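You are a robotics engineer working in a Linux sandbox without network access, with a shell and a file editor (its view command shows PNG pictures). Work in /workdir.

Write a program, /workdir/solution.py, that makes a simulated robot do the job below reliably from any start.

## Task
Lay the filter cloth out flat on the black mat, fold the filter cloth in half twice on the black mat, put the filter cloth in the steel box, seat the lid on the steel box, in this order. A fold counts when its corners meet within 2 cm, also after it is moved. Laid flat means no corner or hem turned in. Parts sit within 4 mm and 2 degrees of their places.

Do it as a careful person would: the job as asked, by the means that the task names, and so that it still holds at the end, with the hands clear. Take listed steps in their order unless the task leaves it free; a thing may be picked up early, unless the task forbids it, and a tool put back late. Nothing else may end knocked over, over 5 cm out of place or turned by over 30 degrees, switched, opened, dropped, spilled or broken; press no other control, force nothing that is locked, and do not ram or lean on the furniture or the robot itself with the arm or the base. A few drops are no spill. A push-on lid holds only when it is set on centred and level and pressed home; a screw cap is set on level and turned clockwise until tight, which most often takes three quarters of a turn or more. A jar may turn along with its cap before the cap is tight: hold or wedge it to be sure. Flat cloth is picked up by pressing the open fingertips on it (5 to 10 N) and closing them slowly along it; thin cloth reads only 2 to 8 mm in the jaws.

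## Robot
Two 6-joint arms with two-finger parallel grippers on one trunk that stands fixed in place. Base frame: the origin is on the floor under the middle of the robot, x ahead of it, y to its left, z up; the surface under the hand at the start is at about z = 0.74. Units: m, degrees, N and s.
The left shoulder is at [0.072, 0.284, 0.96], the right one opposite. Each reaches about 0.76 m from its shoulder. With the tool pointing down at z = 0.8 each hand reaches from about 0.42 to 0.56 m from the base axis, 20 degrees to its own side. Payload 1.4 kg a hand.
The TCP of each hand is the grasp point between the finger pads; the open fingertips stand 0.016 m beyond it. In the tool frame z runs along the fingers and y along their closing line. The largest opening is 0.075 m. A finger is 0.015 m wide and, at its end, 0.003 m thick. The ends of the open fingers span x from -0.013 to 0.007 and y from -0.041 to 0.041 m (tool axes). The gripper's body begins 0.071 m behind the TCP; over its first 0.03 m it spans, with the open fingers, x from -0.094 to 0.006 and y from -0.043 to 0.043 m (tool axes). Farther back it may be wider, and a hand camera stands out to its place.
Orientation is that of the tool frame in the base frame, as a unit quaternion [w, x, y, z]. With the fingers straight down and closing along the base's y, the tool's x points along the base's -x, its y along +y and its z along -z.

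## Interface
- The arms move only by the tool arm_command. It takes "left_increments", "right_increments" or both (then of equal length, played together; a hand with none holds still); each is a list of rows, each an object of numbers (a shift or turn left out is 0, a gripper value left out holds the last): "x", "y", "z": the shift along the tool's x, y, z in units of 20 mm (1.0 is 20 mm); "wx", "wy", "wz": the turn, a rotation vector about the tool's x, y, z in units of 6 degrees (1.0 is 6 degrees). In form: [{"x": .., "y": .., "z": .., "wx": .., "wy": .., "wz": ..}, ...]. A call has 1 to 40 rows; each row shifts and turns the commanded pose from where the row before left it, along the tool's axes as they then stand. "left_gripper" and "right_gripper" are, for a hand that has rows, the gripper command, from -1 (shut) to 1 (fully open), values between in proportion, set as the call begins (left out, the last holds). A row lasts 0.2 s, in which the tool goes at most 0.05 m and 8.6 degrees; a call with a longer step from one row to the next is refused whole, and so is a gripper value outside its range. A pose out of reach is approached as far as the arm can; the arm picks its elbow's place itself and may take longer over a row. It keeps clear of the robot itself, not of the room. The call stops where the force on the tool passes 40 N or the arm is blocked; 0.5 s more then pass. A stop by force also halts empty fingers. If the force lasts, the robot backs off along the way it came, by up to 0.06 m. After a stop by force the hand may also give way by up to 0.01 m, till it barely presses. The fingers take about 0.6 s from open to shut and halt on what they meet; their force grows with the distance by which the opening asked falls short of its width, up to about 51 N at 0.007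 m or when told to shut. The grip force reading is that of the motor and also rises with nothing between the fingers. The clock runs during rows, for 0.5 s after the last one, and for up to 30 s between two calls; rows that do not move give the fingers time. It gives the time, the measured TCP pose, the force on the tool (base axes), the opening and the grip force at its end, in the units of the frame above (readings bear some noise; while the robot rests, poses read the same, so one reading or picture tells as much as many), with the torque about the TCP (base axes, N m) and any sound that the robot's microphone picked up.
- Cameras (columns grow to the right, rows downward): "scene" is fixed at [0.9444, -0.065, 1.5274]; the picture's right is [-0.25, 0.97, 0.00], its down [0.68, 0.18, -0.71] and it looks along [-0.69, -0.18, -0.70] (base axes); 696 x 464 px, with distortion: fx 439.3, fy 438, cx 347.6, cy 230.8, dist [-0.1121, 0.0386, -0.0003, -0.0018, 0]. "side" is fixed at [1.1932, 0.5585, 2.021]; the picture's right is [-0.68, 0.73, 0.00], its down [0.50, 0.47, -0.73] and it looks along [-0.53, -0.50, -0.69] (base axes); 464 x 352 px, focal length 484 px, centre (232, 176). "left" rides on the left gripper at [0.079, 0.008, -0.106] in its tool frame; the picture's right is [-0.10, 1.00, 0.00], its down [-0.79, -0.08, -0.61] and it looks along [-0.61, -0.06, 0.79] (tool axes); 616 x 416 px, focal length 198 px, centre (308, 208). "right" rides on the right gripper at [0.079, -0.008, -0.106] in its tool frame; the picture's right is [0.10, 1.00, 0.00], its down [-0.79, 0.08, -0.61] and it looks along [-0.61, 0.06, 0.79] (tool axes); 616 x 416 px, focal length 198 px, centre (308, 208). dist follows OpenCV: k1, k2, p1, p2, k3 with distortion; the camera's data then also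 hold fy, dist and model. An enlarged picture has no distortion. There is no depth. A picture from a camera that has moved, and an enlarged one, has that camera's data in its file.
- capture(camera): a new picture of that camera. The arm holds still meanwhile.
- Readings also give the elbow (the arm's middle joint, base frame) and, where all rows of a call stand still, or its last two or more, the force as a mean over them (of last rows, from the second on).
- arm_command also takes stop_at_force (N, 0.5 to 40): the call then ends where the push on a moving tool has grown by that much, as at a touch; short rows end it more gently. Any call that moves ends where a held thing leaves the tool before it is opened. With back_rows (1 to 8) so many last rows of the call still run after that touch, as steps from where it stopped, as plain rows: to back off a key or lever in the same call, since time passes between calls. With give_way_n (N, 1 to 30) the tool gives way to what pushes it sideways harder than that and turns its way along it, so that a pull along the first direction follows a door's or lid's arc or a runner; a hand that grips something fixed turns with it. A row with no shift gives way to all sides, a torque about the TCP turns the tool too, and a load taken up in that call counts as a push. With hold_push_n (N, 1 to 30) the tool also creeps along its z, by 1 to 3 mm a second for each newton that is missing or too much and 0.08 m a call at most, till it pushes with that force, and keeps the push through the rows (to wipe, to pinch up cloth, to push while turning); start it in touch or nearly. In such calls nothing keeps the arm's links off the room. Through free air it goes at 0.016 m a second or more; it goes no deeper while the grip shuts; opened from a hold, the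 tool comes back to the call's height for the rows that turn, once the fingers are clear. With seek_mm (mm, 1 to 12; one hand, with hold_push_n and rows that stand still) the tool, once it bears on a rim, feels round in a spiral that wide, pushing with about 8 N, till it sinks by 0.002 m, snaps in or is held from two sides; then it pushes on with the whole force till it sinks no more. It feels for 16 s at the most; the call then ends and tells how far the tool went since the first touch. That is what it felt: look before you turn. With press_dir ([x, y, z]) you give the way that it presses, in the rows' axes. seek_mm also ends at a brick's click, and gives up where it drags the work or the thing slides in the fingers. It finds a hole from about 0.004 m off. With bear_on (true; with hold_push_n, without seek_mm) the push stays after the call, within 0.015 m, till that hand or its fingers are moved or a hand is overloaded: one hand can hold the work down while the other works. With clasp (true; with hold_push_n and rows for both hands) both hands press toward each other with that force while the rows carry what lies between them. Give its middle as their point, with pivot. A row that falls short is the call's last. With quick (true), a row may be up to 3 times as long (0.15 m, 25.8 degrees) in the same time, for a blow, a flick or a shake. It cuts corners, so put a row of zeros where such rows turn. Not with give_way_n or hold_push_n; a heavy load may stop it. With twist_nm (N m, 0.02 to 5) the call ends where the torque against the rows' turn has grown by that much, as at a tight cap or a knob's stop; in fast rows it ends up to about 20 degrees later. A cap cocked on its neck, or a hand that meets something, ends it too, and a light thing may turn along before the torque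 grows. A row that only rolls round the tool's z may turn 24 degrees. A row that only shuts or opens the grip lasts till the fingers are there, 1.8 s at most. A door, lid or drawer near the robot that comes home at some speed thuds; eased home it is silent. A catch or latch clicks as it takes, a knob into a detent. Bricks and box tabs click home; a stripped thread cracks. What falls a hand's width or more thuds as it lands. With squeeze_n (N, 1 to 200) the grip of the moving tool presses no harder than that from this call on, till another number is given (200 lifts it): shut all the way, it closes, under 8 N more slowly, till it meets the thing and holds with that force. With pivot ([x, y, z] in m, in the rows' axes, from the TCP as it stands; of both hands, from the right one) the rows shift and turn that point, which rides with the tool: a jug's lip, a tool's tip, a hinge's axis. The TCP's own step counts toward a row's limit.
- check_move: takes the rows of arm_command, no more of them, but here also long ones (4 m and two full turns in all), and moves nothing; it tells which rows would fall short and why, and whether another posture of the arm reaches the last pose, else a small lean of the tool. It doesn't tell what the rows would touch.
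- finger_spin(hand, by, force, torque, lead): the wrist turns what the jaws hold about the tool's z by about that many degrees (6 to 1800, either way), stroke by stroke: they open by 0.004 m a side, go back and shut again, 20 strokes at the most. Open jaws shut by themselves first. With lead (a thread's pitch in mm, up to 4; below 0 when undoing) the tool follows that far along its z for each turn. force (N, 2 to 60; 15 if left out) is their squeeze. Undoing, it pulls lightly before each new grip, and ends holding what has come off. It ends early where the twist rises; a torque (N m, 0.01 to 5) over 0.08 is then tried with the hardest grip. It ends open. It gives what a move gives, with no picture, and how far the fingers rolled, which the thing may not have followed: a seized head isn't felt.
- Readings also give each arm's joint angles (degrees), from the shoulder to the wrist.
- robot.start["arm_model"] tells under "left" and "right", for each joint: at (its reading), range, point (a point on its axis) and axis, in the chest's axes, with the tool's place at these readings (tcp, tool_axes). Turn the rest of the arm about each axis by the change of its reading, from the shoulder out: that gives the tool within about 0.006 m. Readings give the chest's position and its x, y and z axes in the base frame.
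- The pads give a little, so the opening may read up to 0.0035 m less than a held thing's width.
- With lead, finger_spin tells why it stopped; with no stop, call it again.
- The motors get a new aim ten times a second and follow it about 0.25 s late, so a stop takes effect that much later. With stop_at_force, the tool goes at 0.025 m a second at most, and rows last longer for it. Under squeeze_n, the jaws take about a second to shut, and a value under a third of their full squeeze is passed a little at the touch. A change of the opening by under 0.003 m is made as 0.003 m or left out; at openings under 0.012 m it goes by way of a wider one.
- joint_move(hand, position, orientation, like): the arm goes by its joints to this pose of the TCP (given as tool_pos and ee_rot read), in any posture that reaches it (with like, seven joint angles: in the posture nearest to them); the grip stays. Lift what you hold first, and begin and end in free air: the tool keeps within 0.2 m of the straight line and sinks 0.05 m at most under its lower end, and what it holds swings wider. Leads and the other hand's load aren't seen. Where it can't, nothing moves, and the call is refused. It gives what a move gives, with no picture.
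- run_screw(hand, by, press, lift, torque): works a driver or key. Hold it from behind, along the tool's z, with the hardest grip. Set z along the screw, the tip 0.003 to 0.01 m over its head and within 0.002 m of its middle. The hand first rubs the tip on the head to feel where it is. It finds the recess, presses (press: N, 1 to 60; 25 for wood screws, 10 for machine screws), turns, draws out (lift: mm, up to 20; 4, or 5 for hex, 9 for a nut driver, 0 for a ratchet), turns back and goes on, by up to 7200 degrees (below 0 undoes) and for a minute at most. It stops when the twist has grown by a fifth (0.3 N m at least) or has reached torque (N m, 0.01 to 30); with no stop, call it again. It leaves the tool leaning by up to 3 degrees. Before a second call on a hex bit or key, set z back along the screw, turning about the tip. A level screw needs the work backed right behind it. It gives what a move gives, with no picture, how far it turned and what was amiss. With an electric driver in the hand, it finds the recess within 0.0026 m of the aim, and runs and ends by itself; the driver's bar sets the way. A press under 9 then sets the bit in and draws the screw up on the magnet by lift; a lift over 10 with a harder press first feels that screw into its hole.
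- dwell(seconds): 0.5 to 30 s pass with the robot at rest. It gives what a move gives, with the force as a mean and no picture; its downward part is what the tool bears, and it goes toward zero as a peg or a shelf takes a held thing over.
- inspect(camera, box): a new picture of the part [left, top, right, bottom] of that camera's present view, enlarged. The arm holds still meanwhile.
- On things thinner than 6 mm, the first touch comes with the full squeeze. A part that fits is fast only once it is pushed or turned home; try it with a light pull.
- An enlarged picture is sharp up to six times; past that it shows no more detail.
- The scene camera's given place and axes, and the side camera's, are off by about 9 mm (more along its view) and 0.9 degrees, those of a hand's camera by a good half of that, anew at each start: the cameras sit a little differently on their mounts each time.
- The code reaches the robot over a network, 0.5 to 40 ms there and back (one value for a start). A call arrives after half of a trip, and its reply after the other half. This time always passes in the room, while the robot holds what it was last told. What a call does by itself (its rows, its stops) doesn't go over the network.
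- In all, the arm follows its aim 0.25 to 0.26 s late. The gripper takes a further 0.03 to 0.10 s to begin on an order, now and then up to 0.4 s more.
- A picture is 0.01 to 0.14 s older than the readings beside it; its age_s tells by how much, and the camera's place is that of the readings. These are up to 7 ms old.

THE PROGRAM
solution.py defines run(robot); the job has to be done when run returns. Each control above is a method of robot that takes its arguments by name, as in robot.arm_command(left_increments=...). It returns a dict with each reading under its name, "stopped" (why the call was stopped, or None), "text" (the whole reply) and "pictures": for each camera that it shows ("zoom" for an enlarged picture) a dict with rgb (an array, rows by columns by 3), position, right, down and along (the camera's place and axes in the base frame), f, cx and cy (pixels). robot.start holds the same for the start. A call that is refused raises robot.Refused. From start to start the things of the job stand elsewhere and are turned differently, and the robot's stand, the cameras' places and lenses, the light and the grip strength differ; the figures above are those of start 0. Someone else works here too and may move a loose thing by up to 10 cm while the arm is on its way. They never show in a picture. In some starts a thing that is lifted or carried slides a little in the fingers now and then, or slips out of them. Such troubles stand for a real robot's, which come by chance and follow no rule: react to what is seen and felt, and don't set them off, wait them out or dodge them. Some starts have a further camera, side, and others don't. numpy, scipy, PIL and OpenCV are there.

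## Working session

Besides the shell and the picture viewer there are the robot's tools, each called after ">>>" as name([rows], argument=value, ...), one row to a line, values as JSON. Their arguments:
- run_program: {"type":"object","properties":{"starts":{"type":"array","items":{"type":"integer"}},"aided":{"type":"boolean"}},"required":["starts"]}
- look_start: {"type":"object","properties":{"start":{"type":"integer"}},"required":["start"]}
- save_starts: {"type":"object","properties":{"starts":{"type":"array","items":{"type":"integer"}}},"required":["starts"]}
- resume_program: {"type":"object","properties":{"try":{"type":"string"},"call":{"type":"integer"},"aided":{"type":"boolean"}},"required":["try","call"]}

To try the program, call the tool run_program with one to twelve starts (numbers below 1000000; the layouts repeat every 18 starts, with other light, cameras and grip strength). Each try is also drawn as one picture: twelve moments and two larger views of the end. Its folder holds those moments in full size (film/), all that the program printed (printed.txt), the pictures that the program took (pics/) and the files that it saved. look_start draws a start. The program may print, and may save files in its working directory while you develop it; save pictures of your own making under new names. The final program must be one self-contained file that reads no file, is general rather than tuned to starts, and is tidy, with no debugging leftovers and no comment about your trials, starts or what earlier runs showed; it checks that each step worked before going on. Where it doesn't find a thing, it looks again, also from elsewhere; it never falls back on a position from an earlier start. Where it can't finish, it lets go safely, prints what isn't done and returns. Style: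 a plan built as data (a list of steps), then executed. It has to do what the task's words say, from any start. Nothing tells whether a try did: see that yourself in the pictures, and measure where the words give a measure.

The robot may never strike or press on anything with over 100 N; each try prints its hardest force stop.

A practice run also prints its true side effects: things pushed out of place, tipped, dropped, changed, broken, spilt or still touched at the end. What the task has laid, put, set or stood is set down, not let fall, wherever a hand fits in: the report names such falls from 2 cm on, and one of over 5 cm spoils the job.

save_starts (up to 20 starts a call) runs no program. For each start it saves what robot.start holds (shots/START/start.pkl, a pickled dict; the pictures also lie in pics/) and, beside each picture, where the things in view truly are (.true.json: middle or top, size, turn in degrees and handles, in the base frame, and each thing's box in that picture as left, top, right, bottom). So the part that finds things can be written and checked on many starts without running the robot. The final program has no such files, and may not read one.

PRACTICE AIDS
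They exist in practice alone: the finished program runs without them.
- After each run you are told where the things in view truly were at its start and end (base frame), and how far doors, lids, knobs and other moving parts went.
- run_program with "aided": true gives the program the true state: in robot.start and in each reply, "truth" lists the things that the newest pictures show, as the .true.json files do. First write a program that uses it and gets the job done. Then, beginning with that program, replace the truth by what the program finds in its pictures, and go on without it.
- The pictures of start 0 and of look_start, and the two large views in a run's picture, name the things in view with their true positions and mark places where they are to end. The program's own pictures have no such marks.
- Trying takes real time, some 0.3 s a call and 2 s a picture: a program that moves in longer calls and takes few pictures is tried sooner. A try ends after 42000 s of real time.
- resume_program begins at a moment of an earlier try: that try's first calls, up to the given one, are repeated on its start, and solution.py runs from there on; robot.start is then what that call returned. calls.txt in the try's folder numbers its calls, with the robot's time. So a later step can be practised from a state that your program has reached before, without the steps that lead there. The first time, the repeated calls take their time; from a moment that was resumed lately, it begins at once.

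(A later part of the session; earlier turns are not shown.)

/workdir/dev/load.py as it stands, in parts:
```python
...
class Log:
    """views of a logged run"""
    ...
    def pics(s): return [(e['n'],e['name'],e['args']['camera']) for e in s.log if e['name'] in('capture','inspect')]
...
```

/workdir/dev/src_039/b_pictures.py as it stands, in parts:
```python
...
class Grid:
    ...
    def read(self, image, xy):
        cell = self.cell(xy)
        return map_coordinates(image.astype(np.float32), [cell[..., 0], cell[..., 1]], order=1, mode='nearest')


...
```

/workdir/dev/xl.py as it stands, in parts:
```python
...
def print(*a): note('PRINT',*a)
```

>>> run_program(starts=[127,128,129,130,131,132,134,135,137,139,140,142], aided=true)

```text
start 127: the program ran to its end; ended at 475 s after 453 calls; force stops 1, the hardest at 40 N; side effects: none; picture: runs/039_start127/film.png
truly, at the start (base frame, m): filter cloth middle [0.336, 0.196, 0.759], its own corners [[0.384, 0.274, 0.742], [0.355, 0.116, 0.743], [0.354, 0.059, 0.743], [0.232, 0.208, 0.741]], 28% lying open; black mat top [0.43, -0.07, 0.742], turned -90.0 degrees; cloth box top [0.33, -0.387, 0.744], turned -90.0 degrees; steel lid middle [0.659, -0.388, 0.757], turned -176.0 degrees; steel box middle [0.33, -0.387, 0.765], turned -90.0 degrees
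truly, at the end (base frame, m): filter cloth middle [0.311, -0.382, 0.748], its own corners [[0.241, -0.312, 0.755], [0.245, -0.32, 0.745], [0.241, -0.31, 0.745], [0.239, -0.309, 0.755]], 26% lying open; black mat top [0.43, -0.07, 0.742], turned -90.0 degrees; cloth box top [0.331, -0.388, 0.744], turned -90.0 degrees; steel lid middle [0.333, -0.389, 0.801], turned 180.0 degrees; steel box middle [0.331, -0.388, 0.765], turned -90.0 degrees

start 128: the program ran to its end; ended at 496 s after 429 calls; force stops 0; side effects: none; picture: runs/039_start128/film.png
truly, at the start (base frame, m): filter cloth middle [0.433, 0.255, 0.755], its own corners [[0.466, 0.332, 0.743], [0.505, 0.214, 0.741], [0.466, 0.142, 0.741], [0.308, 0.277, 0.741]], 27% lying open; black mat top [0.53, -0.07, 0.742], turned -90.0 degrees; cloth box top [0.43, -0.387, 0.744], turned -90.0 degrees; steel lid middle [0.683, -0.403, 0.757], turned -106.0 degrees; steel box middle [0.43, -0.387, 0.765], turned -90.0 degrees
truly, at the end (base frame, m): filter cloth middle [0.414, -0.377, 0.748], its own corners [[0.355, -0.294, 0.751], [0.347, -0.298, 0.745], [0.342, -0.304, 0.746], [0.353, -0.313, 0.745]], 26% lying open; black mat top [0.53, -0.07, 0.742], turned -90.0 degrees; cloth box top [0.43, -0.387, 0.744], turned -90.0 degrees; steel lid middle [0.43, -0.388, 0.801], turned -90.0 degrees; steel box middle [0.43, -0.387, 0.765], turned -90.0 degrees

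start 129: the program ran to its end; ended at 612 s after 553 calls; force stops 0; side effects: none; picture: runs/039_start129/film.png
truly, at the start (base frame, m): filter cloth middle [0.426, 0.22, 0.758], its own corners [[0.47, 0.3, 0.743], [0.491, 0.154, 0.742], [0.448, 0.093, 0.743], [0.374, 0.223, 0.744]], 27% lying open; black mat top [0.53, -0.07, 0.742], turned -90.0 degrees; cloth box top [0.43, -0.387, 0.744], turned -90.0 degrees; steel lid middle [0.705, -0.352, 0.758], turned -28.0 degrees; steel box middle [0.43, -0.387, 0.765], turned -90.0 degrees
truly, at the end (base frame, m): filter cloth middle [0.402, -0.395, 0.752], its own corners [[0.332, -0.325, 0.752], [0.369, -0.341, 0.747], [0.351, -0.32, 0.748], [0.33, -0.324, 0.751]], 24% lying open; black mat top [0.53, -0.07, 0.742], turned -90.0 degrees; cloth box top [0.429, -0.391, 0.744], turned -90.0 degrees; steel lid middle [0.431, -0.391, 0.801], turned 0.0 degrees; steel box middle [0.429, -0.391, 0.765], turned -90.0 degrees

start 130: the program ran to its end; ended at 909 s after 849 calls; force stops 0; side effects: none; picture: runs/039_start130/film.png
truly, at the start (base frame, m): filter cloth middle [0.426, 0.224, 0.759], its own corners [[0.469, 0.3, 0.742], [0.477, 0.153, 0.749], [0.457, 0.109, 0.743], [0.357, 0.251, 0.741]], 27% lying open; black mat top [0.53, -0.07, 0.742], turned -90.0 degrees; cloth box top [0.43, -0.387, 0.744], turned -90.0 degrees; steel lid middle [0.706, -0.343, 0.758], turned 3.0 degrees; steel box middle [0.43, -0.387, 0.765], turned -90.0 degrees
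truly, at the end (base frame, m): filter cloth middle [0.479, -0.005, 0.744], its own corners [[0.642, 0.07, 0.743], [0.331, 0.059, 0.743], [0.319, 0.068, 0.743], [0.638, 0.061, 0.754]], 51% lying open; black mat top [0.53, -0.07, 0.742], turned -90.0 degrees; cloth box top [0.43, -0.387, 0.744], turned -90.0 degrees; steel lid middle [0.706, -0.343, 0.758], turned 2.0 degrees; steel box middle [0.43, -0.387, 0.765], turned -90.0 degrees

start 131: the program ran to its end; ended at 323 s after 300 calls; force stops 0; side effects: none; picture: runs/039_start131/film.png
truly, at the start (base frame, m): filter cloth middle [0.428, 0.245, 0.755], its own corners [[0.451, 0.319, 0.742], [0.494, 0.209, 0.741], [0.464, 0.128, 0.743], [0.287, 0.281, 0.741]], 29% lying open; black mat top [0.48, -0.02, 0.742], turned -90.0 degrees; cloth box top [0.38, -0.337, 0.744], turned -90.0 degrees; steel lid middle [0.647, -0.348, 0.757], turned 171.0 degrees; steel box middle [0.38, -0.337, 0.765], turned -90.0 degrees
truly, at the end (base frame, m): filter cloth middle [0.363, -0.352, 0.75], its own corners [[0.304, -0.429, 0.75], [0.306, -0.424, 0.745], [0.295, -0.421, 0.751], [0.301, -0.429, 0.746]], 25% lying open; black mat top [0.48, -0.02, 0.742], turned -90.0 degrees; cloth box top [0.38, -0.337, 0.744], turned -90.0 degrees; steel lid middle [0.381, -0.336, 0.801], turned 180.0 degrees; steel box middle [0.38, -0.337, 0.765], turned -90.0 degrees

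start 132: the program ran to its end; ended at 868 s after 775 calls; force stops 1, the hardest at 40 N; side effects: none; picture: runs/039_start132/film.png
truly, at the start (base frame, m): filter cloth middle [0.353, 0.289, 0.758], its own corners [[0.412, 0.364, 0.743], [0.411, 0.233, 0.743], [0.376, 0.162, 0.743], [0.263, 0.355, 0.741]], 29% lying open; black mat top [0.43, 0.03, 0.742], turned -90.0 degrees; cloth box top [0.33, -0.287, 0.744], turned -90.0 degrees; steel lid middle [0.618, -0.231, 0.758], turned -104.0 degrees; steel box middle [0.33, -0.287, 0.765], turned -90.0 degrees
truly, at the end (base frame, m): filter cloth middle [0.44, 0.091, 0.752], its own corners [[0.477, 0.203, 0.744], [0.452, -0.077, 0.752], [0.517, 0.012, 0.743], [0.512, 0.226, 0.753]], 39% lying open; black mat top [0.43, 0.03, 0.742], turned -90.0 degrees; cloth box top [0.33, -0.287, 0.744], turned -90.0 degrees; steel lid middle [0.61, -0.312, 0.757], turned -91.0 degrees; steel box middle [0.33, -0.287, 0.765], turned -90.0 degrees

start 134: the program ran to its end; ended at 855 s after 865 calls; force stops 0; side effects: none; picture: runs/039_start134/film.png
truly, at the start (base frame, m): filter cloth middle [0.433, 0.312, 0.757], its own corners [[0.473, 0.395, 0.742], [0.509, 0.26, 0.744], [0.479, 0.2, 0.743], [0.339, 0.329, 0.741]], 28% lying open; black mat top [0.48, 0.03, 0.742], turned -90.0 degrees; cloth box top [0.38, -0.287, 0.744], turned -90.0 degrees; steel lid middle [0.678, -0.251, 0.758], turned -132.0 degrees; steel box middle [0.38, -0.287, 0.765], turned -90.0 degrees
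truly, at the end (base frame, m): filter cloth middle [0.447, 0.032, 0.743], its own corners [[0.289, 0.189, 0.747], [0.303, -0.109, 0.745], [0.607, -0.131, 0.743], [0.604, 0.185, 0.752]], 98% lying open; black mat top [0.48, 0.03, 0.742], turned -90.0 degrees; cloth box top [0.38, -0.287, 0.744], turned -90.0 degrees; steel lid middle [0.678, -0.251, 0.758], turned -132.0 degrees; steel box middle [0.38, -0.287, 0.765], turned -90.0 degrees

start 135: the program ran to its end; ended at 586 s after 595 calls; force stops 0; side effects: none; picture: runs/039_start135/film.png
truly, at the start (base frame, m): filter cloth middle [0.445, 0.262, 0.756], its own corners [[0.444, 0.374, 0.742], [0.499, 0.254, 0.782], [0.543, 0.158, 0.743], [0.38, 0.189, 0.743]], 33% lying open; black mat top [0.53, 0.03, 0.742], turned -90.0 degrees; cloth box top [0.43, -0.287, 0.744], turned -90.0 degrees; steel lid middle [0.73, -0.211, 0.758], turned -68.0 degrees; steel box middle [0.43, -0.287, 0.765], turned -90.0 degrees
truly, at the end (base frame, m): filter cloth middle [0.415, -0.284, 0.748], its own corners [[0.348, -0.359, 0.75], [0.338, -0.356, 0.745], [0.343, -0.36, 0.758], [0.341, -0.358, 0.757]], 25% lying open; black mat top [0.53, 0.03, 0.742], turned -90.0 degrees; cloth box top [0.429, -0.285, 0.744], turned -90.0 degrees; steel lid middle [0.429, -0.284, 0.801], turned -90.0 degrees; steel box middle [0.429, -0.285, 0.765], turned -90.0 degrees

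start 137: the program ran to its end; ended at 413 s after 364 calls; force stops 0; side effects: none; picture: runs/039_start137/film.png
truly, at the start (base frame, m): filter cloth middle [0.369, 0.231, 0.762], its own corners [[0.409, 0.295, 0.741], [0.392, 0.155, 0.743], [0.39, 0.112, 0.743], [0.322, 0.284, 0.741]], 23% lying open; black mat top [0.43, -0.02, 0.742], turned -90.0 degrees; cloth box top [0.33, -0.337, 0.744], turned -90.0 degrees; steel lid middle [0.581, -0.254, 0.758], turned -78.0 degrees; steel box middle [0.33, -0.337, 0.765], turned -90.0 degrees
truly, at the end (base frame, m): filter cloth middle [0.33, -0.342, 0.752], its own corners [[0.259, -0.415, 0.746], [0.259, -0.408, 0.75], [0.276, -0.414, 0.745], [0.274, -0.407, 0.745]], 25% lying open; black mat top [0.43, -0.02, 0.742], turned -90.0 degrees; cloth box top [0.342, -0.341, 0.744], turned -91.0 degrees; steel lid middle [0.344, -0.343, 0.801], turned -91.0 degrees; steel box middle [0.342, -0.341, 0.765], turned -91.0 degrees

start 139: the program ran to its end; ended at 429 s after 386 calls; force stops 0; side effects: none; picture: runs/039_start139/film.png
truly, at the start (base frame, m): filter cloth middle [0.429, 0.252, 0.758], its own corners [[0.464, 0.34, 0.743], [0.502, 0.197, 0.741], [0.467, 0.133, 0.743], [0.354, 0.272, 0.741]], 25% lying open; black mat top [0.48, -0.02, 0.742], turned -90.0 degrees; cloth box top [0.38, -0.337, 0.744], turned -90.0 degrees; steel lid middle [0.643, -0.302, 0.758], turned -8.0 degrees; steel box middle [0.38, -0.337, 0.765], turned -90.0 degrees
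truly, at the end (base frame, m): filter cloth middle [0.361, -0.331, 0.755], its own corners [[0.307, -0.405, 0.745], [0.296, -0.397, 0.754], [0.285, -0.404, 0.752], [0.314, -0.384, 0.745]], 23% lying open; black mat top [0.48, -0.02, 0.742], turned -90.0 degrees; cloth box top [0.38, -0.337, 0.744], turned -90.0 degrees; steel lid middle [0.382, -0.337, 0.801], turned 0.0 degrees; steel box middle [0.38, -0.337, 0.765], turned -90.0 degrees

start 140: the program ran to its end; ended at 544 s after 475 calls; force stops 0; side effects: none; picture: runs/039_start140/film.png
truly, at the start (base frame, m): filter cloth middle [0.302, 0.295, 0.757], its own corners [[0.348, 0.389, 0.743], [0.377, 0.239, 0.759], [0.358, 0.192, 0.741], [0.203, 0.298, 0.741]], 29% lying open; black mat top [0.43, -0.07, 0.742], turned -90.0 degrees; cloth box top [0.33, -0.387, 0.744], turned -90.0 degrees; steel lid middle [0.608, -0.395, 0.757], turned 176.0 degrees; steel box middle [0.33, -0.387, 0.765], turned -90.0 degrees
truly, at the end (base frame, m): filter cloth middle [0.305, -0.384, 0.754], its own corners [[0.258, -0.451, 0.745], [0.277, -0.441, 0.748], [0.265, -0.447, 0.747], [0.266, -0.445, 0.745]], 22% lying open; black mat top [0.43, -0.07, 0.742], turned -90.0 degrees; cloth box top [0.33, -0.387, 0.744], turned -90.0 degrees; steel lid middle [0.331, -0.389, 0.801], turned 180.0 degrees; steel box middle [0.33, -0.387, 0.765], turned -90.0 degrees

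start 142: the program ran to its end; ended at 609 s after 619 calls; force stops 1, the hardest at 40 N; side effects: none; picture: runs/039_start142/film.png
truly, at the start (base frame, m): filter cloth middle [0.434, 0.249, 0.758], its own corners [[0.468, 0.357, 0.743], [0.511, 0.201, 0.761], [0.49, 0.14, 0.741], [0.357, 0.204, 0.741]], 29% lying open; black mat top [0.53, -0.07, 0.742], turned -90.0 degrees; cloth box top [0.43, -0.387, 0.744], turned -90.0 degrees; steel lid middle [0.686, -0.363, 0.758], turned -103.0 degrees; steel box middle [0.43, -0.387, 0.765], turned -90.0 degrees
truly, at the end (base frame, m): filter cloth middle [0.419, -0.383, 0.748], its own corners [[0.355, -0.298, 0.751], [0.359, -0.308, 0.746], [0.361, -0.293, 0.757], [0.366, -0.294, 0.755]], 26% lying open; black mat top [0.53, -0.07, 0.742], turned -90.0 degrees; cloth box top [0.429, -0.388, 0.744], turned -90.0 degrees; steel lid middle [0.43, -0.387, 0.801], turned -90.0 degrees; steel box middle [0.429, -0.388, 0.765], turned -90.0 degrees
```

```bash
cd /workdir; python3 dev/an60.py $(ls runs|grep ^039) 2>&1 | cut -c1-230
```

```text
## 039_start127 flat z [1 2 1 2] nbW hem 1 dD -2  False False 
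  324 346s  F1  snap pres top-bottom (ahead,out,z) near [ 6  7 -1] far [ 0 -2  2] z [5 4 3 1] 
  339 360s  F1  == area   top-bottom (ahead,out,z) near [5 3 0] far [-1 -2  2] z [4 4 3 1] 
  372 393s  F2  == area   out [ 5  3 -5 -3] lat [ 3 -6  2  1] z [ 3  2 17 12] D 19 xy 11
  389 417s  BOX snap 0    out [-1 -3  1  3] lat [ 3 -3 -4  4] z [271 271 283 286] D 18 xy 9
  400 428s  BOX == area   out [-8  2  4  1] lat [ 3 -2 -1  0] z [ 3  3 13 13] D 16 xy 13
  443 465s  LID == area   out [-8  2  4  1] lat [ 3 -2 -1  0] z [ 3  3 13 13] D 16 xy 13
## 039_start128 flat z [12  3  1  1] nbW hem 1 dD 7  False False 
  300 367s  F1  snap pres top-bottom (ahead,out,z) near [-12  18   0] far [-1  2  2] z [1 1 9 7] 
  317 383s  F1  == area   top-bottom (ahead,out,z) near [-13  13   0] far [-1  1  1] z [1 1 8 7] 
  350 416s  F2  == area   out [-12   6   8  -1] lat [ 3  1  1 -5] z [1 1 2 9] D 20 xy 20
     LEFT 363 0.09 False
  367 440s  BOX snap 0    out [ 0 -2  0  2] lat [ 4  0  1 -5] z [265 277 280 289] D 26 xy 9
  378 451s  BOX == area   out [-10   4   5   2] lat [  5   6  -1 -10] z [3 4 3 9] D 20 xy 19
  419 486s  LID == area   out [-10   4   5   2] lat [  5   6  -1 -10] z [3 4 3 9] D 20 xy 19
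## 039_start129 flat z [11  1  1  2] nbW hem 1 dD 6  False False 
  368 438s  F1  snap pres top-bottom (ahead,out,z) near [-5 18  2] far [ -3 -17   1] z [1 3 2 1] 
  383 451s  F1  == area   top-bottom (ahead,out,z) near [-6 15  2] far [ -3 -17   1] z [1 3 2 1] 
     LEFT 400 0.09 False
  416 484s  F2  == area   out [-6  8  0 -1] lat [-1 -8  8  2] z [ 1  3 21 21] D 25 xy 18
     LEFT 429 0.09 False
  433 508s  BOX snap 0    out [-3 -5  5  3] lat [-1 -6  3  4] z [268 279 308 309] D 42 xy 13
  444 520s  BOX == area   out [-26   1  13  12] lat [-8 -9  8  8] z [ 6  7  8 10] D 42 xy 42
  490 559s  LID == area   out [-26   1  13  11] lat [ -7 -10   8   9] z [ 5  6  9 10] D 43 xy 43
  543 605s  LID == area   out [-26   1  13  11] lat [-7 -9  8  8] z [ 5  6  9 10] D 43 xy 43
## 039_start130 flat z [1 1 1 1] nbW hem 1 dD 8  False False 
  154 189s  F1  snap pres top-bottom (ahead,out,z) near [4 9 0] far [-1 -8  2] z [1 1 3 1] 
  173 207s  F1  == area   top-bottom (ahead,out,z) near [4 9 0] far [-1 -8  2] z [1 1 3 1] 
  209 242s  F2  == area   out [ 1  3  0 -4] lat [ 3 -6  5 -2] z [ 1  2 11 10] D 15 xy 12
     LEFT 222 0.30 True
  232 266s  BOX == area   out [-24   1  11  12] lat [ 5 -4  5 -7] z [ 3  1  8 12] D 39 xy 38
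## 039_start130 flat z [9 1 9 6] nbW hem 1 dD 8  False False 
  833 894s  F1  snap pres top-bottom (ahead,out,z) near [-10  14   0] far [-4 -9 11] z [ 1  1 12  1] 
  849 908s  F1  == area   top-bottom (ahead,out,z) near [-12   9   0] far [-4 -9 11] z [ 1  1 12  1] 
## 039_start131 flat z [5 1 5 1] nbW hem -1 dD 13  True True 
  167 194s  F1  snap pres top-bottom (ahead,out,z) near [-1 -1  2] far [-3 -3  0] z [5 7 9 9] 
  182 207s  F1  == area   top-bottom (ahead,out,z) near [-3 -3  0] far [-3 -3  0] z [7 7 9 9] 
     LEFT 202 0.10 False
  218 244s  F2  == area   out [ 0 -4  6 -2] lat [ 0  1  2 -3] z [3 4 4 9] D 10 xy 10
  235 268s  BOX snap 0    out [-2  0 -2  4] lat [-1  0  1 -1] z [272 279 269 285] D 17 xy 6
  246 279s  BOX == area   out [-4  1  3  1] lat [-2  8 -2 -4] z [3 9 4 8] D 13 xy 12
  290 315s  LID == area   out [-4  1  3  1] lat [-2  8 -2 -4] z [3 9 4 8] D 13 xy 12
## 039_start132 flat z [12  1  9 11] nbW hem -1 dD 12  True True 
  355 383s  F1  snap pres top-bottom (ahead,out,z) near [-8  5  1] far [-16   9   7] z [ 1  2 11  4] 
  370 396s  F1  == area   top-bottom (ahead,out,z) near [-11  -2   0] far [-18   9   7] z [ 1  1 11  4] 
     LEFT 407 0.14 True
  417 450s  F2  == area   out [ 111  114  -92 -133] lat [ 106   88 -102  -92] z [1 1 1 1] D 314 xy 314
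## 039_start132 flat z [ 1 11  3  6] nbW hem -1 dD 4  True True 
  679 750s  F1  snap pres top-bottom (ahead,out,z) near [8 6 5] far [  2 -18   3] z [ 7 12  4  1] 
  695 765s  F1  == area   top-bottom (ahead,out,z) near [5 1 4] far [  1 -17   2] z [ 8 12  3  1] 
     LEFT 717 0.10 False
  733 804s  F2  == area   out [ -4 -10   5   9] lat [ -4 -13  15   2] z [ 6  8  9 10] D 31 xy 31
## 039_start134 flat z [1 9 1 7] nbW hem 1 dD 5  False False 
  247 276s  F1  snap pres top-bottom (ahead,out,z) near [1 4 6] far [-7 -5  2] z [ 9 15  3  1] 
  265 293s  F1  == area   top-bottom (ahead,out,z) near [0 3 6] far [-7 -5  2] z [ 9 15  3  1] 
  298 326s  F2  == area   out [ 2  0 -2  1] lat [ 2 -2  0  0] z [ 7  6 11 16] D 10 xy 4
     LEFT 311 0.30 True
  321 351s  BOX == area   out [-7 -4 -3 14] lat [ 10   3  -2 -11] z [ 8  6 10 13] D 30 xy 30
## 039_start135 flat z [ 1  3  1 14] nbW hem -1 dD -4  True True 
  193 236s  F1  snap pres top-bottom (ahead,out,z) near [2 3 2] far [-3 -1  2] z [3 5 4 2] 
  209 250s  F1  == area   top-bottom (ahead,out,z) near [2 0 2] far [-3 -1  2] z [3 5 4 2] 
  242 284s  F2  == area   out [ 4  7 -6 -5] lat [-3 -3  2  4] z [ 2  4 14  7] D 17 xy 14
     LEFT 255 0.16 False
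  259 308s  BOX snap 0    out [-3 -1  1  3] lat [-5 -5  8  2] z [280 285 291 300] D 22 xy 14
  270 319s  BOX == area   out [ 2 -3  1  1] lat [ 5 -4  1 -2] z [ 3  8 15 16] D 14 xy 10
  313 356s  LID == area   out [ 2 -3  1  1] lat [ 5 -4  1 -2] z [ 3  8 15 16] D 14 xy 10
  368 402s  LID == area   out [ 1 -3  1  1] lat [ 5 -5  1 -1] z [ 3  8 15 16] D 14 xy 11
  421 445s  LID == area   out [ 2 -3  0  1] lat [ 5 -5  1 -1] z [ 3  8 15 16] D 14 xy 11
  477 491s  LID == area   out [ 2 -3  0  1] lat [ 5 -5  1 -1] z [ 3  8 15 16] D 14 xy 11
  532 535s  LID == area   out [ 2 -3  1  1] lat [ 5 -4  1 -2] z [ 3  8 15 16] D 14 xy 10
  585 579s  LID == area   out [ 2 -3  1  1] lat [ 5 -4  1 -2] z [ 3  8 15 16] D 14 xy 10
## 039_start137 flat z [1 4 1 1] nbW hem -1 dD 2  True True 
  226 275s  F1  snap pres top-bottom (ahead,out,z) near [5 4 1] far [-3  2  1] z [2 3 2 1] 
  242 289s  F1  == area   top-bottom (ahead,out,z) near [5 3 0] far [-3  2  0] z [3 3 1 1] 
  277 325s  F2  == area   out [ 0 -1  0  1] lat [-4 -7  8  3] z [ 1  3 12 11] D 17 xy 14
     LEFT 293 0.12 False
  297 353s  BOX snap 0    out [-3 -1  1  2] lat [-4 -6  7  4] z [264 270 275 280] D 18 xy 14
  308 365s  BOX == area   out [-7 -5  3  9] lat [-2 -9  7  3] z [3 3 8 4] D 19 xy 18
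  354 403s  LID == area   out [-8 -4  4  8] lat [-2 -8  8  3] z [3 3 8 4] D 19 xy 18
## 039_start139 flat z [ 7 10  1  0] nbW hem -1 dD 7  True True 
  256 298s  F1  snap pres top-bottom (ahead,out,z) near [ 4  7 10] far [-13 -10   2] z [ 1 11  3  1] 
  271 312s  F1  == area   top-bottom (ahead,out,z) near [ 3  2 12] far [-13 -10   2] z [ 1 13  3  1] 
  304 345s  F2  == area   out [ 2  8 -8 -2] lat [-1 -4  1  4] z [ 1  6  8 11] D 17 xy 17
     LEFT 317 0.12 False
  321 370s  BOX snap 0    out [-5 -4 -1 10] lat [ 2 -4  7 -5] z [270 274 280 309] D 43 xy 17
  332 381s  BOX == area   out [-19   1   3  15] lat [  0 -10   4   7] z [ 3  3 12 10] D 36 xy 35
  376 419s  LID == area   out [-19   1   3  16] lat [  0 -10   4   6] z [ 3  3 12 10] D 36 xy 35
## 039_start140 flat z [10  4  7  1] nbW hem -1 dD -38  True True 
  332 400s  F1  snap pres top-bottom (ahead,out,z) near [3 1 6] far [ 3 15 17] z [ 1  7 34 17] 
  346 413s  F1  == area   top-bottom (ahead,out,z) near [ 1 -3  7] far [ 3 16 16] z [ 1  8 33 17] 
  393 461s  F2  == area   out [ 0  1  3 -4] lat [ 1  0  1 -1] z [1 2 4 7] D 8 xy 7
     LEFT 406 0.11 False
  410 486s  BOX snap 0    out [-1  0  1  1] lat [ 0  0 -1  2] z [263 266 268 268] D 6 xy 3
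  421 497s  BOX == area   out [-11   2   0   9] lat [-4  0  2  2] z [6 5 3 3] D 22 xy 21
  465 534s  LID == area   out [-11   2   0  10] lat [-4  0  1  2] z [6 5 3 3] D 22 xy 21
## 039_start142 flat z [13  2  1  1] nbW hem 1 dD 2  False False 
  323 337s  F1  snap pres top-bottom (ahead,out,z) near [-2  4  3] far [-9  7 -3] z [6 9 1 4] 
  339 352s  F1  == area   top-bottom (ahead,out,z) near [-1  4  2] far [-9  7 -3] z [7 9 1 4] 
  372 385s  F2  == area   out [ 4  6 -5 -5] lat [ 2  0 -5  3] z [ 5  7 13  9] D 14 xy 13
  389 409s  BOX snap 0    out [-4 -1  1  3] lat [ 5  2 -9  2] z [277 284 291 304] D 28 xy 14
  400 421s  BOX == area   out [-5  4 -2  3] lat [ 8  4 -7 -4] z [ 4  9 13 15] D 18 xy 15
  445 461s  LID == area   out [-5  4 -2  3] lat [ 8  4 -7 -4] z [ 4  9 13 15] D 18 xy 15
  499 509s  LID == area   out [-5  4 -1  3] lat [ 7  4 -7 -4] z [ 4  9 13 15] D 18 xy 15
  554 555s  LID == area   out [-5  4 -1  3] lat [ 7  4 -7 -4] z [ 4  9 13 15] D 18 xy 15
  609 602s  LID == area   out [-6  4 -1  3] lat [ 8  4 -7 -4] z [ 4  9 13 15] D 19 xy 16
```

```bash
cd /workdir; cat dev/cond.py; python3 dev/cond.py $(ls runs|grep ^039) | cut -c1-1500
```

```text
import sys,re
for run in sys.argv[1:]:
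    out=[]; 
    for l in open(f'/workdir/runs/{run}/notes.txt'):
        m=re.match(r'\[(\d+) (\d+)s\] (.*)',l)
        if not m: out.append(l.rstrip()[:100]); continue
        n,t,s=m.groups()
        if s.startswith('####'):
            w=s.split(); tag={'spread':'S','lay':'M' if 'corners' in s else 'S','find':'F','turn':'T','make':'P','put':'BOX','seat':'LID'}.get(w[1],'F2' if 'again' in s else 'F1'); cur=f'{tag}@{n}'; out.append(cur)
        elif s.startswith('== area'):
            o=re.search(r'open ([\d.]+)',s); D=re.search(r'D (\[.*\])',s)
            if o:
                D=eval(D.group(1)); out[-1]+=f'={float(o.group(1))*100:.0f}'+(f'{D[:2]}' if out[-1].startswith('F1') else f'{D}' if out[-1].startswith(('F2','BOX')) else '')
        elif s.startswith('PRINT'): out[-1]+='<'+s.split(': ')[-1][:28]+'>'
        elif 'aim failed' in s: out[-1]+='(aim)'
        elif s.startswith('!!') and 'out of reach' not in s: out[-1]+='{'+s[3:50]+'}'
        elif s.startswith('taut'): out[-1]+='h'
        elif s.strip().startswith('held'): out[-1]+='.'
    print(run[3:],' '.join(out).replace(', ',','))
_start127 F@12=28 S@26.=38 S@47...h=52 S@96..h=44 S@124..h=94 S@153..h=99 M@197.=100 M@234..h=99 F1@278=51[3,6] F2@339..=25[5,9,13,13,17,19] BOX@372.=25[4,10,10,11,13,16] LID@400=26
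_start128 F@12=27 S@26.=38 S@47.=31 S@68.=38 S@89..h=48 S@121..h=95 S@149..h=98 S@177..h=98 M@221.=99 F1@258=50[2,18] F2@317..=26[2,12,13,15,18,20] BOX@350.=26[8,11,14,16,17,20] LID@378=26
_start129 F@12=27 P@26=27 S@50.=31 S@71.=36 S@92.=35 S@113..h=54 S@142..h=96 S@170..h=97 S@201..h=97 T@245..h=99 M@289.=99 F1@326=50[16,17] F2@383..=25[6,16,21,23,23,25] BOX@416.=24[2,21,21,27,41,42] LID@444=24 LID@500=24
_start130 F@12=27 S@26.=48 S@47..h=59 S@76..h=99 F1@120=51[8,10] F2@173..=25[9,9,10,11,11,15] BOX@209.<a layer was left behind>=27[13,15,16,27,36,39] S@232.=21 S@253.=23 S@274.=22 S@295.=32 S@316..h=71 S@346..h=65 S@375..h=97 M@419.=98 S@445....=98 S@496..h=99 M@540.=98 M@580.=99 M@620..h=98 M@668.=99 T@705..h=98 M@749.=99 F1@786=51[15,15]
_start131 F@12=29 S@26.=39 S@47..h=56 S@80..h=99 F1@125=51[4,4] F2@182..=27[4,6,7,7,10,10] BOX@218.=25[5,7,7,11,12,13] LID@246=25
_start132 F@12=29 P@26<the lid is not in the hand>=29 P@45=29 S@68.=37 S@89..h=53 S@117..h=98 M@161.=99 T@198..h=100 M@244.=100 F1@281{stopped in row 3 (right hand): the held thing l}=51[11,21] F2@370{stopped in row 1 (left hand): the force on the }...<a layer was left behind>=48[18,43,280,290,306,314] S@417..h=65 S@446.=32 S@470..h=59 S@499..h=99 M@543..h=100 T@592..h=100 F1@641=50[6,17] F2@695..=27[11,13,14,20,24,31] S@733.=23 S@754.=39
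_start134 F@12=28 S@26.=31 S@47.=39 S@68...h=74 S@112..h=98 M@156.=97 F1@193=50[7,9] F2@265..=26[4,6,6,6,9,10] BOX@298.<a layer was left behind>=26[6,8,13,20,24,30] S@321.=19 S@342.=29 S@363.=41 S@384..h=95 S@413..h=98 M@457.=99 M@494..h=98 M@541.=99 M@578.=99 M@615..h=99 M@659..h=100 M@703.=100 M@740.=99 M@777..h=100 M@821..h=98
_start135 F@12=33 S@26.=37 S@47..h=37 S@75..h=74 S@103..h=99 F1@147=50[3,4] F2@209..=26[3,7,12,14,17,17] BOX@242.=25[3,9,10,12,13,14] LID@270=25 LID@323=25 LID@378=25 LID@431=25 LID@487=26 LID@542=25
_start137 F@12=23 P@26=23 S@50.=28 S@71..h=46 S@102..h=94 S@130...h=98 F1@188=51[4,6] F2@242..=26[4,5,12,12,16,17] BOX@277.=25[8,8,15,17,18,19] LID@308=25
_start139 F@12=25 S@26.=45 S@47..h=75 S@77...h=95 S@126..h=99 M@173.=100 F1@210=50[13,17] F2@271..=25[7,9,12,12,14,17] BOX@304.=23[13,17,23,23,24,36] LID@332=23
_start140 F@12=29 S@26.=47 S@50..h=49 S@80..h=58 S@108..h=68 S@137.=49 S@158..h=87 S@186..h=94 S@214..h=97 M@261.=98 F1@298=51[8,23] F2@346...=25[1,3,4,7,7,8] BOX@393.=22[3,8,9,13,13,22] LID@421=22
_start142 F@12=29 S@26.=30 S@47..h=51 S@80..h=99 M@125.=99 M@162.=99 T@199..{stopped in row 3 (right hand): the force on the}<a corner was lost on the way>=95 S@229..h=99 F1@273=51[5,12] F2@339..=26[4,9,10,12,14,14] BOX@372.=26[5,10,11,13,18,18] LID@400=26 LID@455=26 LID@509=26 LID@564=26
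```

```bash
cd /workdir; ls runs | cut -c1-3 | uniq -c | tr '\n' ' '; grep -l "box" dev/x*.py
```

```text
      1 002       3 003       2 004       6 005       6 006       2 007      12 008       1 009      12 010       8 011      12 012       1 013       1 014       1 015       1 016      12 017      12 018       1 019      12 020      12 021       1 022       1 023      12 024       1 025      12 026       1 027       1 028      12 029      12 030       1 031       1 032      12 033      12 034      12 035      12 036      12 037      12 038      12 039 dev/x10.py
dev/x13.py
dev/x17.py
dev/x19.py
dev/x20.py
dev/x21.py
dev/x5.py
dev/x7.py
dev/x8.py
dev/x9.py
dev/xc.py
dev/xl.py
dev/xs.py
```

```bash
cd /workdir; for r in 127 128 129 130 131 134 135 137 139 140 142; do echo "# $r"; awk '/#### put the cloth/{p=1} /#### (seat|spread)/{p=0} p' runs/039_start$r/notes.txt | grep -E "miss|press|swept|held|LEFT|snap" | cut -c1-230; done
```

```text
# 127
[377 402s]  miss [1, -3]
[377 402s] press r [-137.  156.] in -41 face 49 tilt 0 z1 off 1,-3 F7 step 5.0 |
[380 407s]   swept w45 lag -1 z1.6
[383 408s]    held Scoop r sw0 op58 st5.0 ld12 sl0.85 | w45 z10 pinch 53 tool [[2, 1, -4], [7, 2, -5], [1, 1, -18], [9, 1, -21]]
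[385 410s]    LEFT pic385 share 0.07 missed False tool [[2, 0, -5], [8, 2, -5], [1, 1, -18], [9, 1, -21]] z [64, 64, 77, 80]
[389 417s]   snap 0 pic387 [[-49, -383, 286], [-45, -385, 271], [-40, -382, 271], [-42, -378, 283]] D [6, 9, 13, 14, 16, 18] tips [-174, 560, 303] [-36, -384, 266] w [175, 43]
[393 420s]   snap 4 pic391 [[-169, -268, 45], [-165, -269, 29], [-160, -267, 29], [-163, -262, 41]] D [5, 9, 13, 14, 17, 18] tips [-174, 560, 303] [-158, -267, 23] w [175, 43]
# 128
[355 425s]  miss [-1, 1]
[355 425s] press r [-219.  143.] in -44 face 46 tilt 0 z-1 off -1,1 F5 step 5.0 |
[358 430s]   swept w43 lag -0 z1.9
[361 431s]    held Scoop r sw0 op58 st5.0 ld12 sl0.85 | w42 z10 pinch 52 tool [[-4, 1, -5], [-3, 1, -8], [-1, 8, 4], [-8, 1, -18]]
[363 433s]    LEFT pic363 share 0.09 missed False tool [[-3, 2, -4], [-2, 2, -8], [1, 7, 6], [-8, 1, -19]] z [63, 67, 52, 77]
[367 440s]   snap 0 pic365 [[-35, -372, 289], [-37, -378, 280], [-35, -378, 277], [-39, -380, 265]] D [4, 11, 13, 13, 15, 26] tips [-285, 560, 302] [-35, -385, 270] w [183, 42]
[371 444s]   snap 4 pic369 [[-152, -256, 46], [-153, -262, 36], [-152, -262, 33], [-156, -263, 21]] D [3, 12, 13, 14, 15, 26] tips [-285, 561, 302] [-150, -267, 26] w [183, 42]
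# 129
[421 493s]  miss [-1, 5]
[421 493s] press r [-224.  140.] in -40 face 50 tilt 0 z-1 off -1,5 F10 step 5.0 |
[424 498s]   swept w40 lag 5 z0.4
[427 499s]    held Scoop r sw0 op58 st5.0 ld12 sl0.85 | w40 z15 pinch 47 tool [[1, 1, -1], [7, 6, 6], [10, 1, -32], [11, -2, -33]]
[429 501s]    LEFT pic429 share 0.09 missed False tool [[1, 1, -2], [6, 6, 6], [9, 1, -33], [11, -2, -33]] z [62, 54, 93, 94]
[433 508s]   snap 0 pic431 [[-47, -388, 309], [-39, -389, 268], [-34, -387, 279], [-47, -386, 308]] D [2, 12, 32, 33, 41, 42] tips [-281, 565, 303] [-31, -388, 275] w [174, 40]
[437 512s]   snap 4 pic435 [[-167, -271, 63], [-159, -272, 21], [-154, -269, 32], [-167, -270, 62]] D [1, 12, 33, 34, 42, 43] tips [-281, 565, 303] [-149, -270, 27] w [174, 40]
# 130
[214 251s]  miss [-1, -2]
[214 251s] press r [-229.  147.] in -41 face 49 tilt 0 z-1 off -1,-2 F7 step 5.0 |
[217 255s]   swept w32 lag -1 z1.7
[220 256s]    held Scoop r sw0 op58 st5.0 ld12 sl0.85 | w32 z9 pinch 53 tool [[-10, 2, -6], [-4, 10, -9], [2, 1, -16], [-7, 0, -26]]
[222 258s]    LEFT pic222 share 0.30 missed True tool [[-10, 2, -6], [1, 2, -16], [-7, 1, -26], [-1, 53, 42]] z [70, 80, 90, 13]
# 131
[223 253s]  miss [-4, -1]
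[223 253s] press r [-203.  -58.] in 49 face -41 tilt 0 z-0 off -4,-1 F9 step 5.0 |
[226 258s]   swept w42 lag -3 z5.4
[229 259s]    held Scoop r sw0 op58 st5.0 ld12 sl0.85 | w42 z15 pinch 55 tool [[1, -3, -6], [0, -2, -9], [0, -1, -16], [0, -3, -23]]
[231 261s]    LEFT pic231 share 0.06 missed False tool [[-1, -2, -4], [-2, -1, -6], [-1, -1, -14], [-3, -2, -22]] z [64, 66, 74, 81]
[235 268s]   snap 0 pic233 [[-41, -260, 285], [-37, -256, 272], [-39, -257, 279], [-38, -255, 269]] D [3, 7, 7, 10, 14, 17] tips [-241, 513, 303] [-37, -255, 266] w [182, 42]
[239 272s]   snap 4 pic237 [[-161, -369, 46], [-157, -365, 32], [-159, -366, 39], [-158, -365, 30]] D [2, 7, 8, 9, 15, 17] tips [-241, 513, 303] [-155, -367, 25] w [182, 42]
# 134
[303 335s]  miss [1, -6]
[303 335s] press r [-202.   91.] in -43 face 47 tilt 4 z0 off 1,-6 F9 step 5.0 |
[306 340s]   swept w37 lag 5 z2.2
[309 341s]    held Scoop r sw0 op58 st5.0 ld12 sl0.85 | w37 z8 pinch 47 tool [[-2, 0, -1], [3, 0, -8], [-1, 15, -9], [0, 1, -32]]
[311 343s]    LEFT pic311 share 0.30 missed True tool [[-1, 0, -1], [3, 0, -8], [0, 0, -32], [11, 58, 47]] z [69, 75, 99, 10]
# 135
[247 294s]  miss [-5, 0]
[247 294s] press r [-224.  -56.] in 39 face -51 tilt 0 z-2 off -5,0 F7 step 5.0 |
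[250 298s]   swept w38 lag -1 z6.7
[253 299s]    held Scoop r sw0 op58 st5.0 ld12 sl0.85 | w38 z13 pinch 53 tool [[-2, -2, -10], [-2, -2, -16], [11, -2, -22], [5, 0, -31]]
[255 301s]    LEFT pic255 share 0.16 missed False tool [[-1, -2, -9], [-1, -1, -14], [12, -1, -21], [6, 1, -29]] z [70, 75, 82, 90]
[259 308s]   snap 0 pic257 [[-36, -260, 285], [-35, -258, 280], [-44, -257, 300], [-47, -252, 291]] D [5, 11, 15, 17, 17, 22] tips [-285, 470, 303] [-35, -256, 271] w [182, 38]
[263 312s]   snap 4 pic261 [[-157, -372, 41], [-156, -371, 36], [-165, -369, 56], [-168, -365, 48]] D [5, 9, 15, 17, 18, 22] tips [-285, 470, 303] [-153, -368, 27] w [182, 38]
# 137
[282 334s]  miss [-10, 2]
[285 338s]  miss [-5, 0]
[285 338s] press r [-142.  -55.] in 43 face -47 tilt 0 z-1 off -5,-0 F8 step 5.0 |
[288 343s]   swept w35 lag 2 z3.3
[291 344s]    held Scoop r sw0 op58 st5.0 ld12 sl0.85 | w35 z14 pinch 50 tool [[-9, -1, -1], [3, -1, -12], [-11, -1, -6], [-1, 0, -17]]
[293 346s]    LEFT pic293 share 0.12 missed False tool [[-10, 1, -1], [2, 0, -11], [-12, 0, -6], [-1, 0, -16]] z [62, 72, 67, 77]
[297 353s]   snap 0 pic295 [[-42, -252, 280], [-44, -249, 275], [-33, -257, 270], [-33, -254, 264]] D [6, 7, 14, 14, 16, 18] tips [-192, 516, 302] [-38, -252, 264] w [184, 35]
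[301 357s]   snap 4 pic299 [[-156, -365, 44], [-157, -361, 38], [-146, -370, 33], [-147, -367, 28]] D [6, 7, 15, 15, 16, 18] tips [-191, 516, 302] [-153, -367, 26] w [184, 35]
# 139
[309 355s]  miss [-6, -2]
[309 355s] press r [-195.  -52.] in 44 face -46 tilt 0 z-1 off -6,-2 F9 step 5.0 |
[312 360s]   swept w42 lag 3 z3.0
[315 361s]    held Scoop r sw0 op58 st5.0 ld12 sl0.85 | w42 z16 pinch 49 tool [[6, -1, -5], [13, -2, 0], [17, -3, -12], [5, -2, -43]]
[317 363s]    LEFT pic317 share 0.12 missed False tool [[4, -1, -4], [10, -1, 0], [14, -2, -11], [2, 2, -42]] z [63, 59, 70, 101]
[321 370s]   snap 0 pic319 [[-39, -249, 274], [-49, -244, 280], [-49, -260, 309], [-43, -244, 270]] D [8, 12, 13, 33, 38, 43] tips [-250, 522, 297] [-34, -254, 270] w [182, 42]
[325 374s]   snap 4 pic323 [[-157, -362, 29], [-166, -357, 35], [-166, -372, 65], [-160, -357, 25]] D [7, 12, 12, 34, 38, 43] tips [-250, 522, 297] [-153, -367, 24] w [182, 42]
# 140
[398 471s]  miss [-5, -2]
[398 471s] press r [-137.    2.] in 39 face -51 tilt 0 z-0 off -5,-2 F11 step 5.0 |
[401 475s]   swept w56 lag -1 z3.0
[404 476s]    held Scoop r sw0 op58 st5.0 ld12 sl0.85 | w56 z12 pinch 53 tool [[3, -2, -1], [3, -3, -4], [3, -3, -5], [6, -4, -6]]
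[406 479s]    LEFT pic406 share 0.11 missed False tool [[2, -2, -1], [1, -2, -4], [1, -2, -5], [5, -3, -5]] z [61, 64, 65, 65]
[410 486s]   snap 0 pic408 [[-40, -251, 268], [-37, -251, 263], [-38, -252, 266], [-38, -253, 268]] D [2, 3, 3, 3, 5, 6] tips [-170, 564, 302] [-34, -254, 263] w [178, 53]
[414 490s]   snap 4 pic412 [[-157, -364, 30], [-153, -364, 24], [-154, -365, 28], [-154, -366, 30]] D [2, 4, 4, 4, 6, 7] tips [-170, 564, 301] [-151, -367, 24] w [178, 53]
# 142
[377 395s]  miss [0, -6]
[377 395s] press r [-220.  138.] in -45 face 45 tilt 0 z-1 off 0,-6 F7 step 5.0 |
[380 400s]   swept w41 lag 4 z1.6
[383 401s]    held Scoop r sw0 op58 st5.0 ld12 sl0.85 | w41 z10 pinch 48 tool [[-9, 1, -6], [-11, 1, -13], [-21, 1, -19], [-11, -2, -33]]
[385 403s]    LEFT pic385 share 0.06 missed False tool [[-9, 2, -5], [-11, 2, -13], [-21, 2, -19], [-11, -1, -32]] z [66, 73, 79, 93]
[389 409s]   snap 0 pic387 [[-31, -369, 284], [-31, -373, 277], [-34, -366, 304], [-25, -360, 291]] D [8, 13, 17, 20, 20, 28] tips [-298, 566, 301] [-33, -382, 270] w [185, 41]
[393 413s]   snap 4 pic391 [[-150, -254, 41], [-150, -257, 34], [-153, -251, 61], [-144, -245, 48]] D [8, 13, 17, 19, 20, 28] tips [-298, 566, 301] [-153, -266, 27] w [185, 41]
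```

```bash
cd /workdir; cat dev/sh2.py; python3 - <<'E'
exec(open('/workdir/dev/load.py').read())
for r,a,b in((129,416,446),(139,304,334),(140,393,423),(130,209,225),(134,298,313)):
    G=Log(f'039_start{r}'); print(r,[(n,k[0],c[0]+c[1]) for n,k,c in G.pics() if a<n<=b])
E
```

```text
# sh2.py cols w run:n,a-b ... raw pictures from several runs (non-picture calls are skipped)
exec(open('/workdir/dev/load.py').read())
cols,w=int(sys.argv[1]),int(sys.argv[2]); ims=[]; L={}
for a in sys.argv[3:]:
    run,ns=a.split(':'); G=L.setdefault(run,Log(run))
    for n in [k for p in ns.split(',') for k in range(int(p.split('-')[0]),int(p.split('-')[-1])+1)]:
        if not G.by[n]['reply'].get('pictures'): continue
        p=next(iter(G.by[n]['reply']['pictures'].values())); im=cv2.imdecode(np.frombuffer(p['rgb'],np.uint8),1)[:,:,::-1].copy()
        im=cv2.resize(im,(w,int(w*im.shape[0]/im.shape[1])),interpolation=cv2.INTER_AREA)[:int(w*.7)]
        cv2.putText(im,f"{run[4:]} {n} {G.by[n]['args']['camera']}",(4,16),0,.55,(0,255,255),2); ims.append(im)
sheet(ims,cols)
129 [(418, 'c', 'ri'), (422, 'i', 'ri'), (425, 'i', 'ri'), (427, 'i', 'ri'), (429, 'c', 'ri'), (431, 'i', 'sc'), (432, 'i', 'si'), (433, 'c', 'ri'), (435, 'i', 'sc'), (436, 'i', 'si'), (437, 'c', 'ri'), (441, 'c', 'le'), (442, 'c', 'ri'), (443, 'i', 'sc'), (444, 'i', 'si'), (446, 'i', 'sc')]
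139 [(306, 'c', 'ri'), (310, 'i', 'ri'), (313, 'i', 'ri'), (315, 'i', 'ri'), (317, 'c', 'ri'), (319, 'i', 'sc'), (320, 'i', 'si'), (321, 'c', 'ri'), (323, 'i', 'sc'), (324, 'i', 'si'), (325, 'c', 'ri'), (329, 'c', 'le'), (330, 'c', 'ri'), (331, 'i', 'sc'), (332, 'i', 'si'), (334, 'i', 'sc')]
140 [(395, 'c', 'ri'), (399, 'i', 'ri'), (402, 'i', 'ri'), (404, 'i', 'ri'), (406, 'c', 'ri'), (408, 'i', 'sc'), (409, 'i', 'si'), (410, 'c', 'ri'), (412, 'i', 'sc'), (413, 'i', 'si'), (414, 'c', 'ri'), (418, 'c', 'le'), (419, 'c', 'ri'), (420, 'i', 'sc'), (421, 'i', 'si'), (423, 'i', 'sc')]
130 [(211, 'c', 'ri'), (215, 'i', 'ri'), (218, 'i', 'ri'), (220, 'i', 'ri'), (222, 'c', 'ri')]
134 [(300, 'c', 'ri'), (304, 'i', 'ri'), (307, 'i', 'ri'), (309, 'i', 'ri'), (311, 'c', 'ri')]
```

```bash
cd /workdir; python3 dev/sh2.py 5 390 039_start129:422,425,427,431,442 039_start139:310,313,315,319,330 039_start140:399,402,404,408,419 039_start130:211,215,218,220,222 039_start134:300,304,307,309,311
```

```text
(no output)
```

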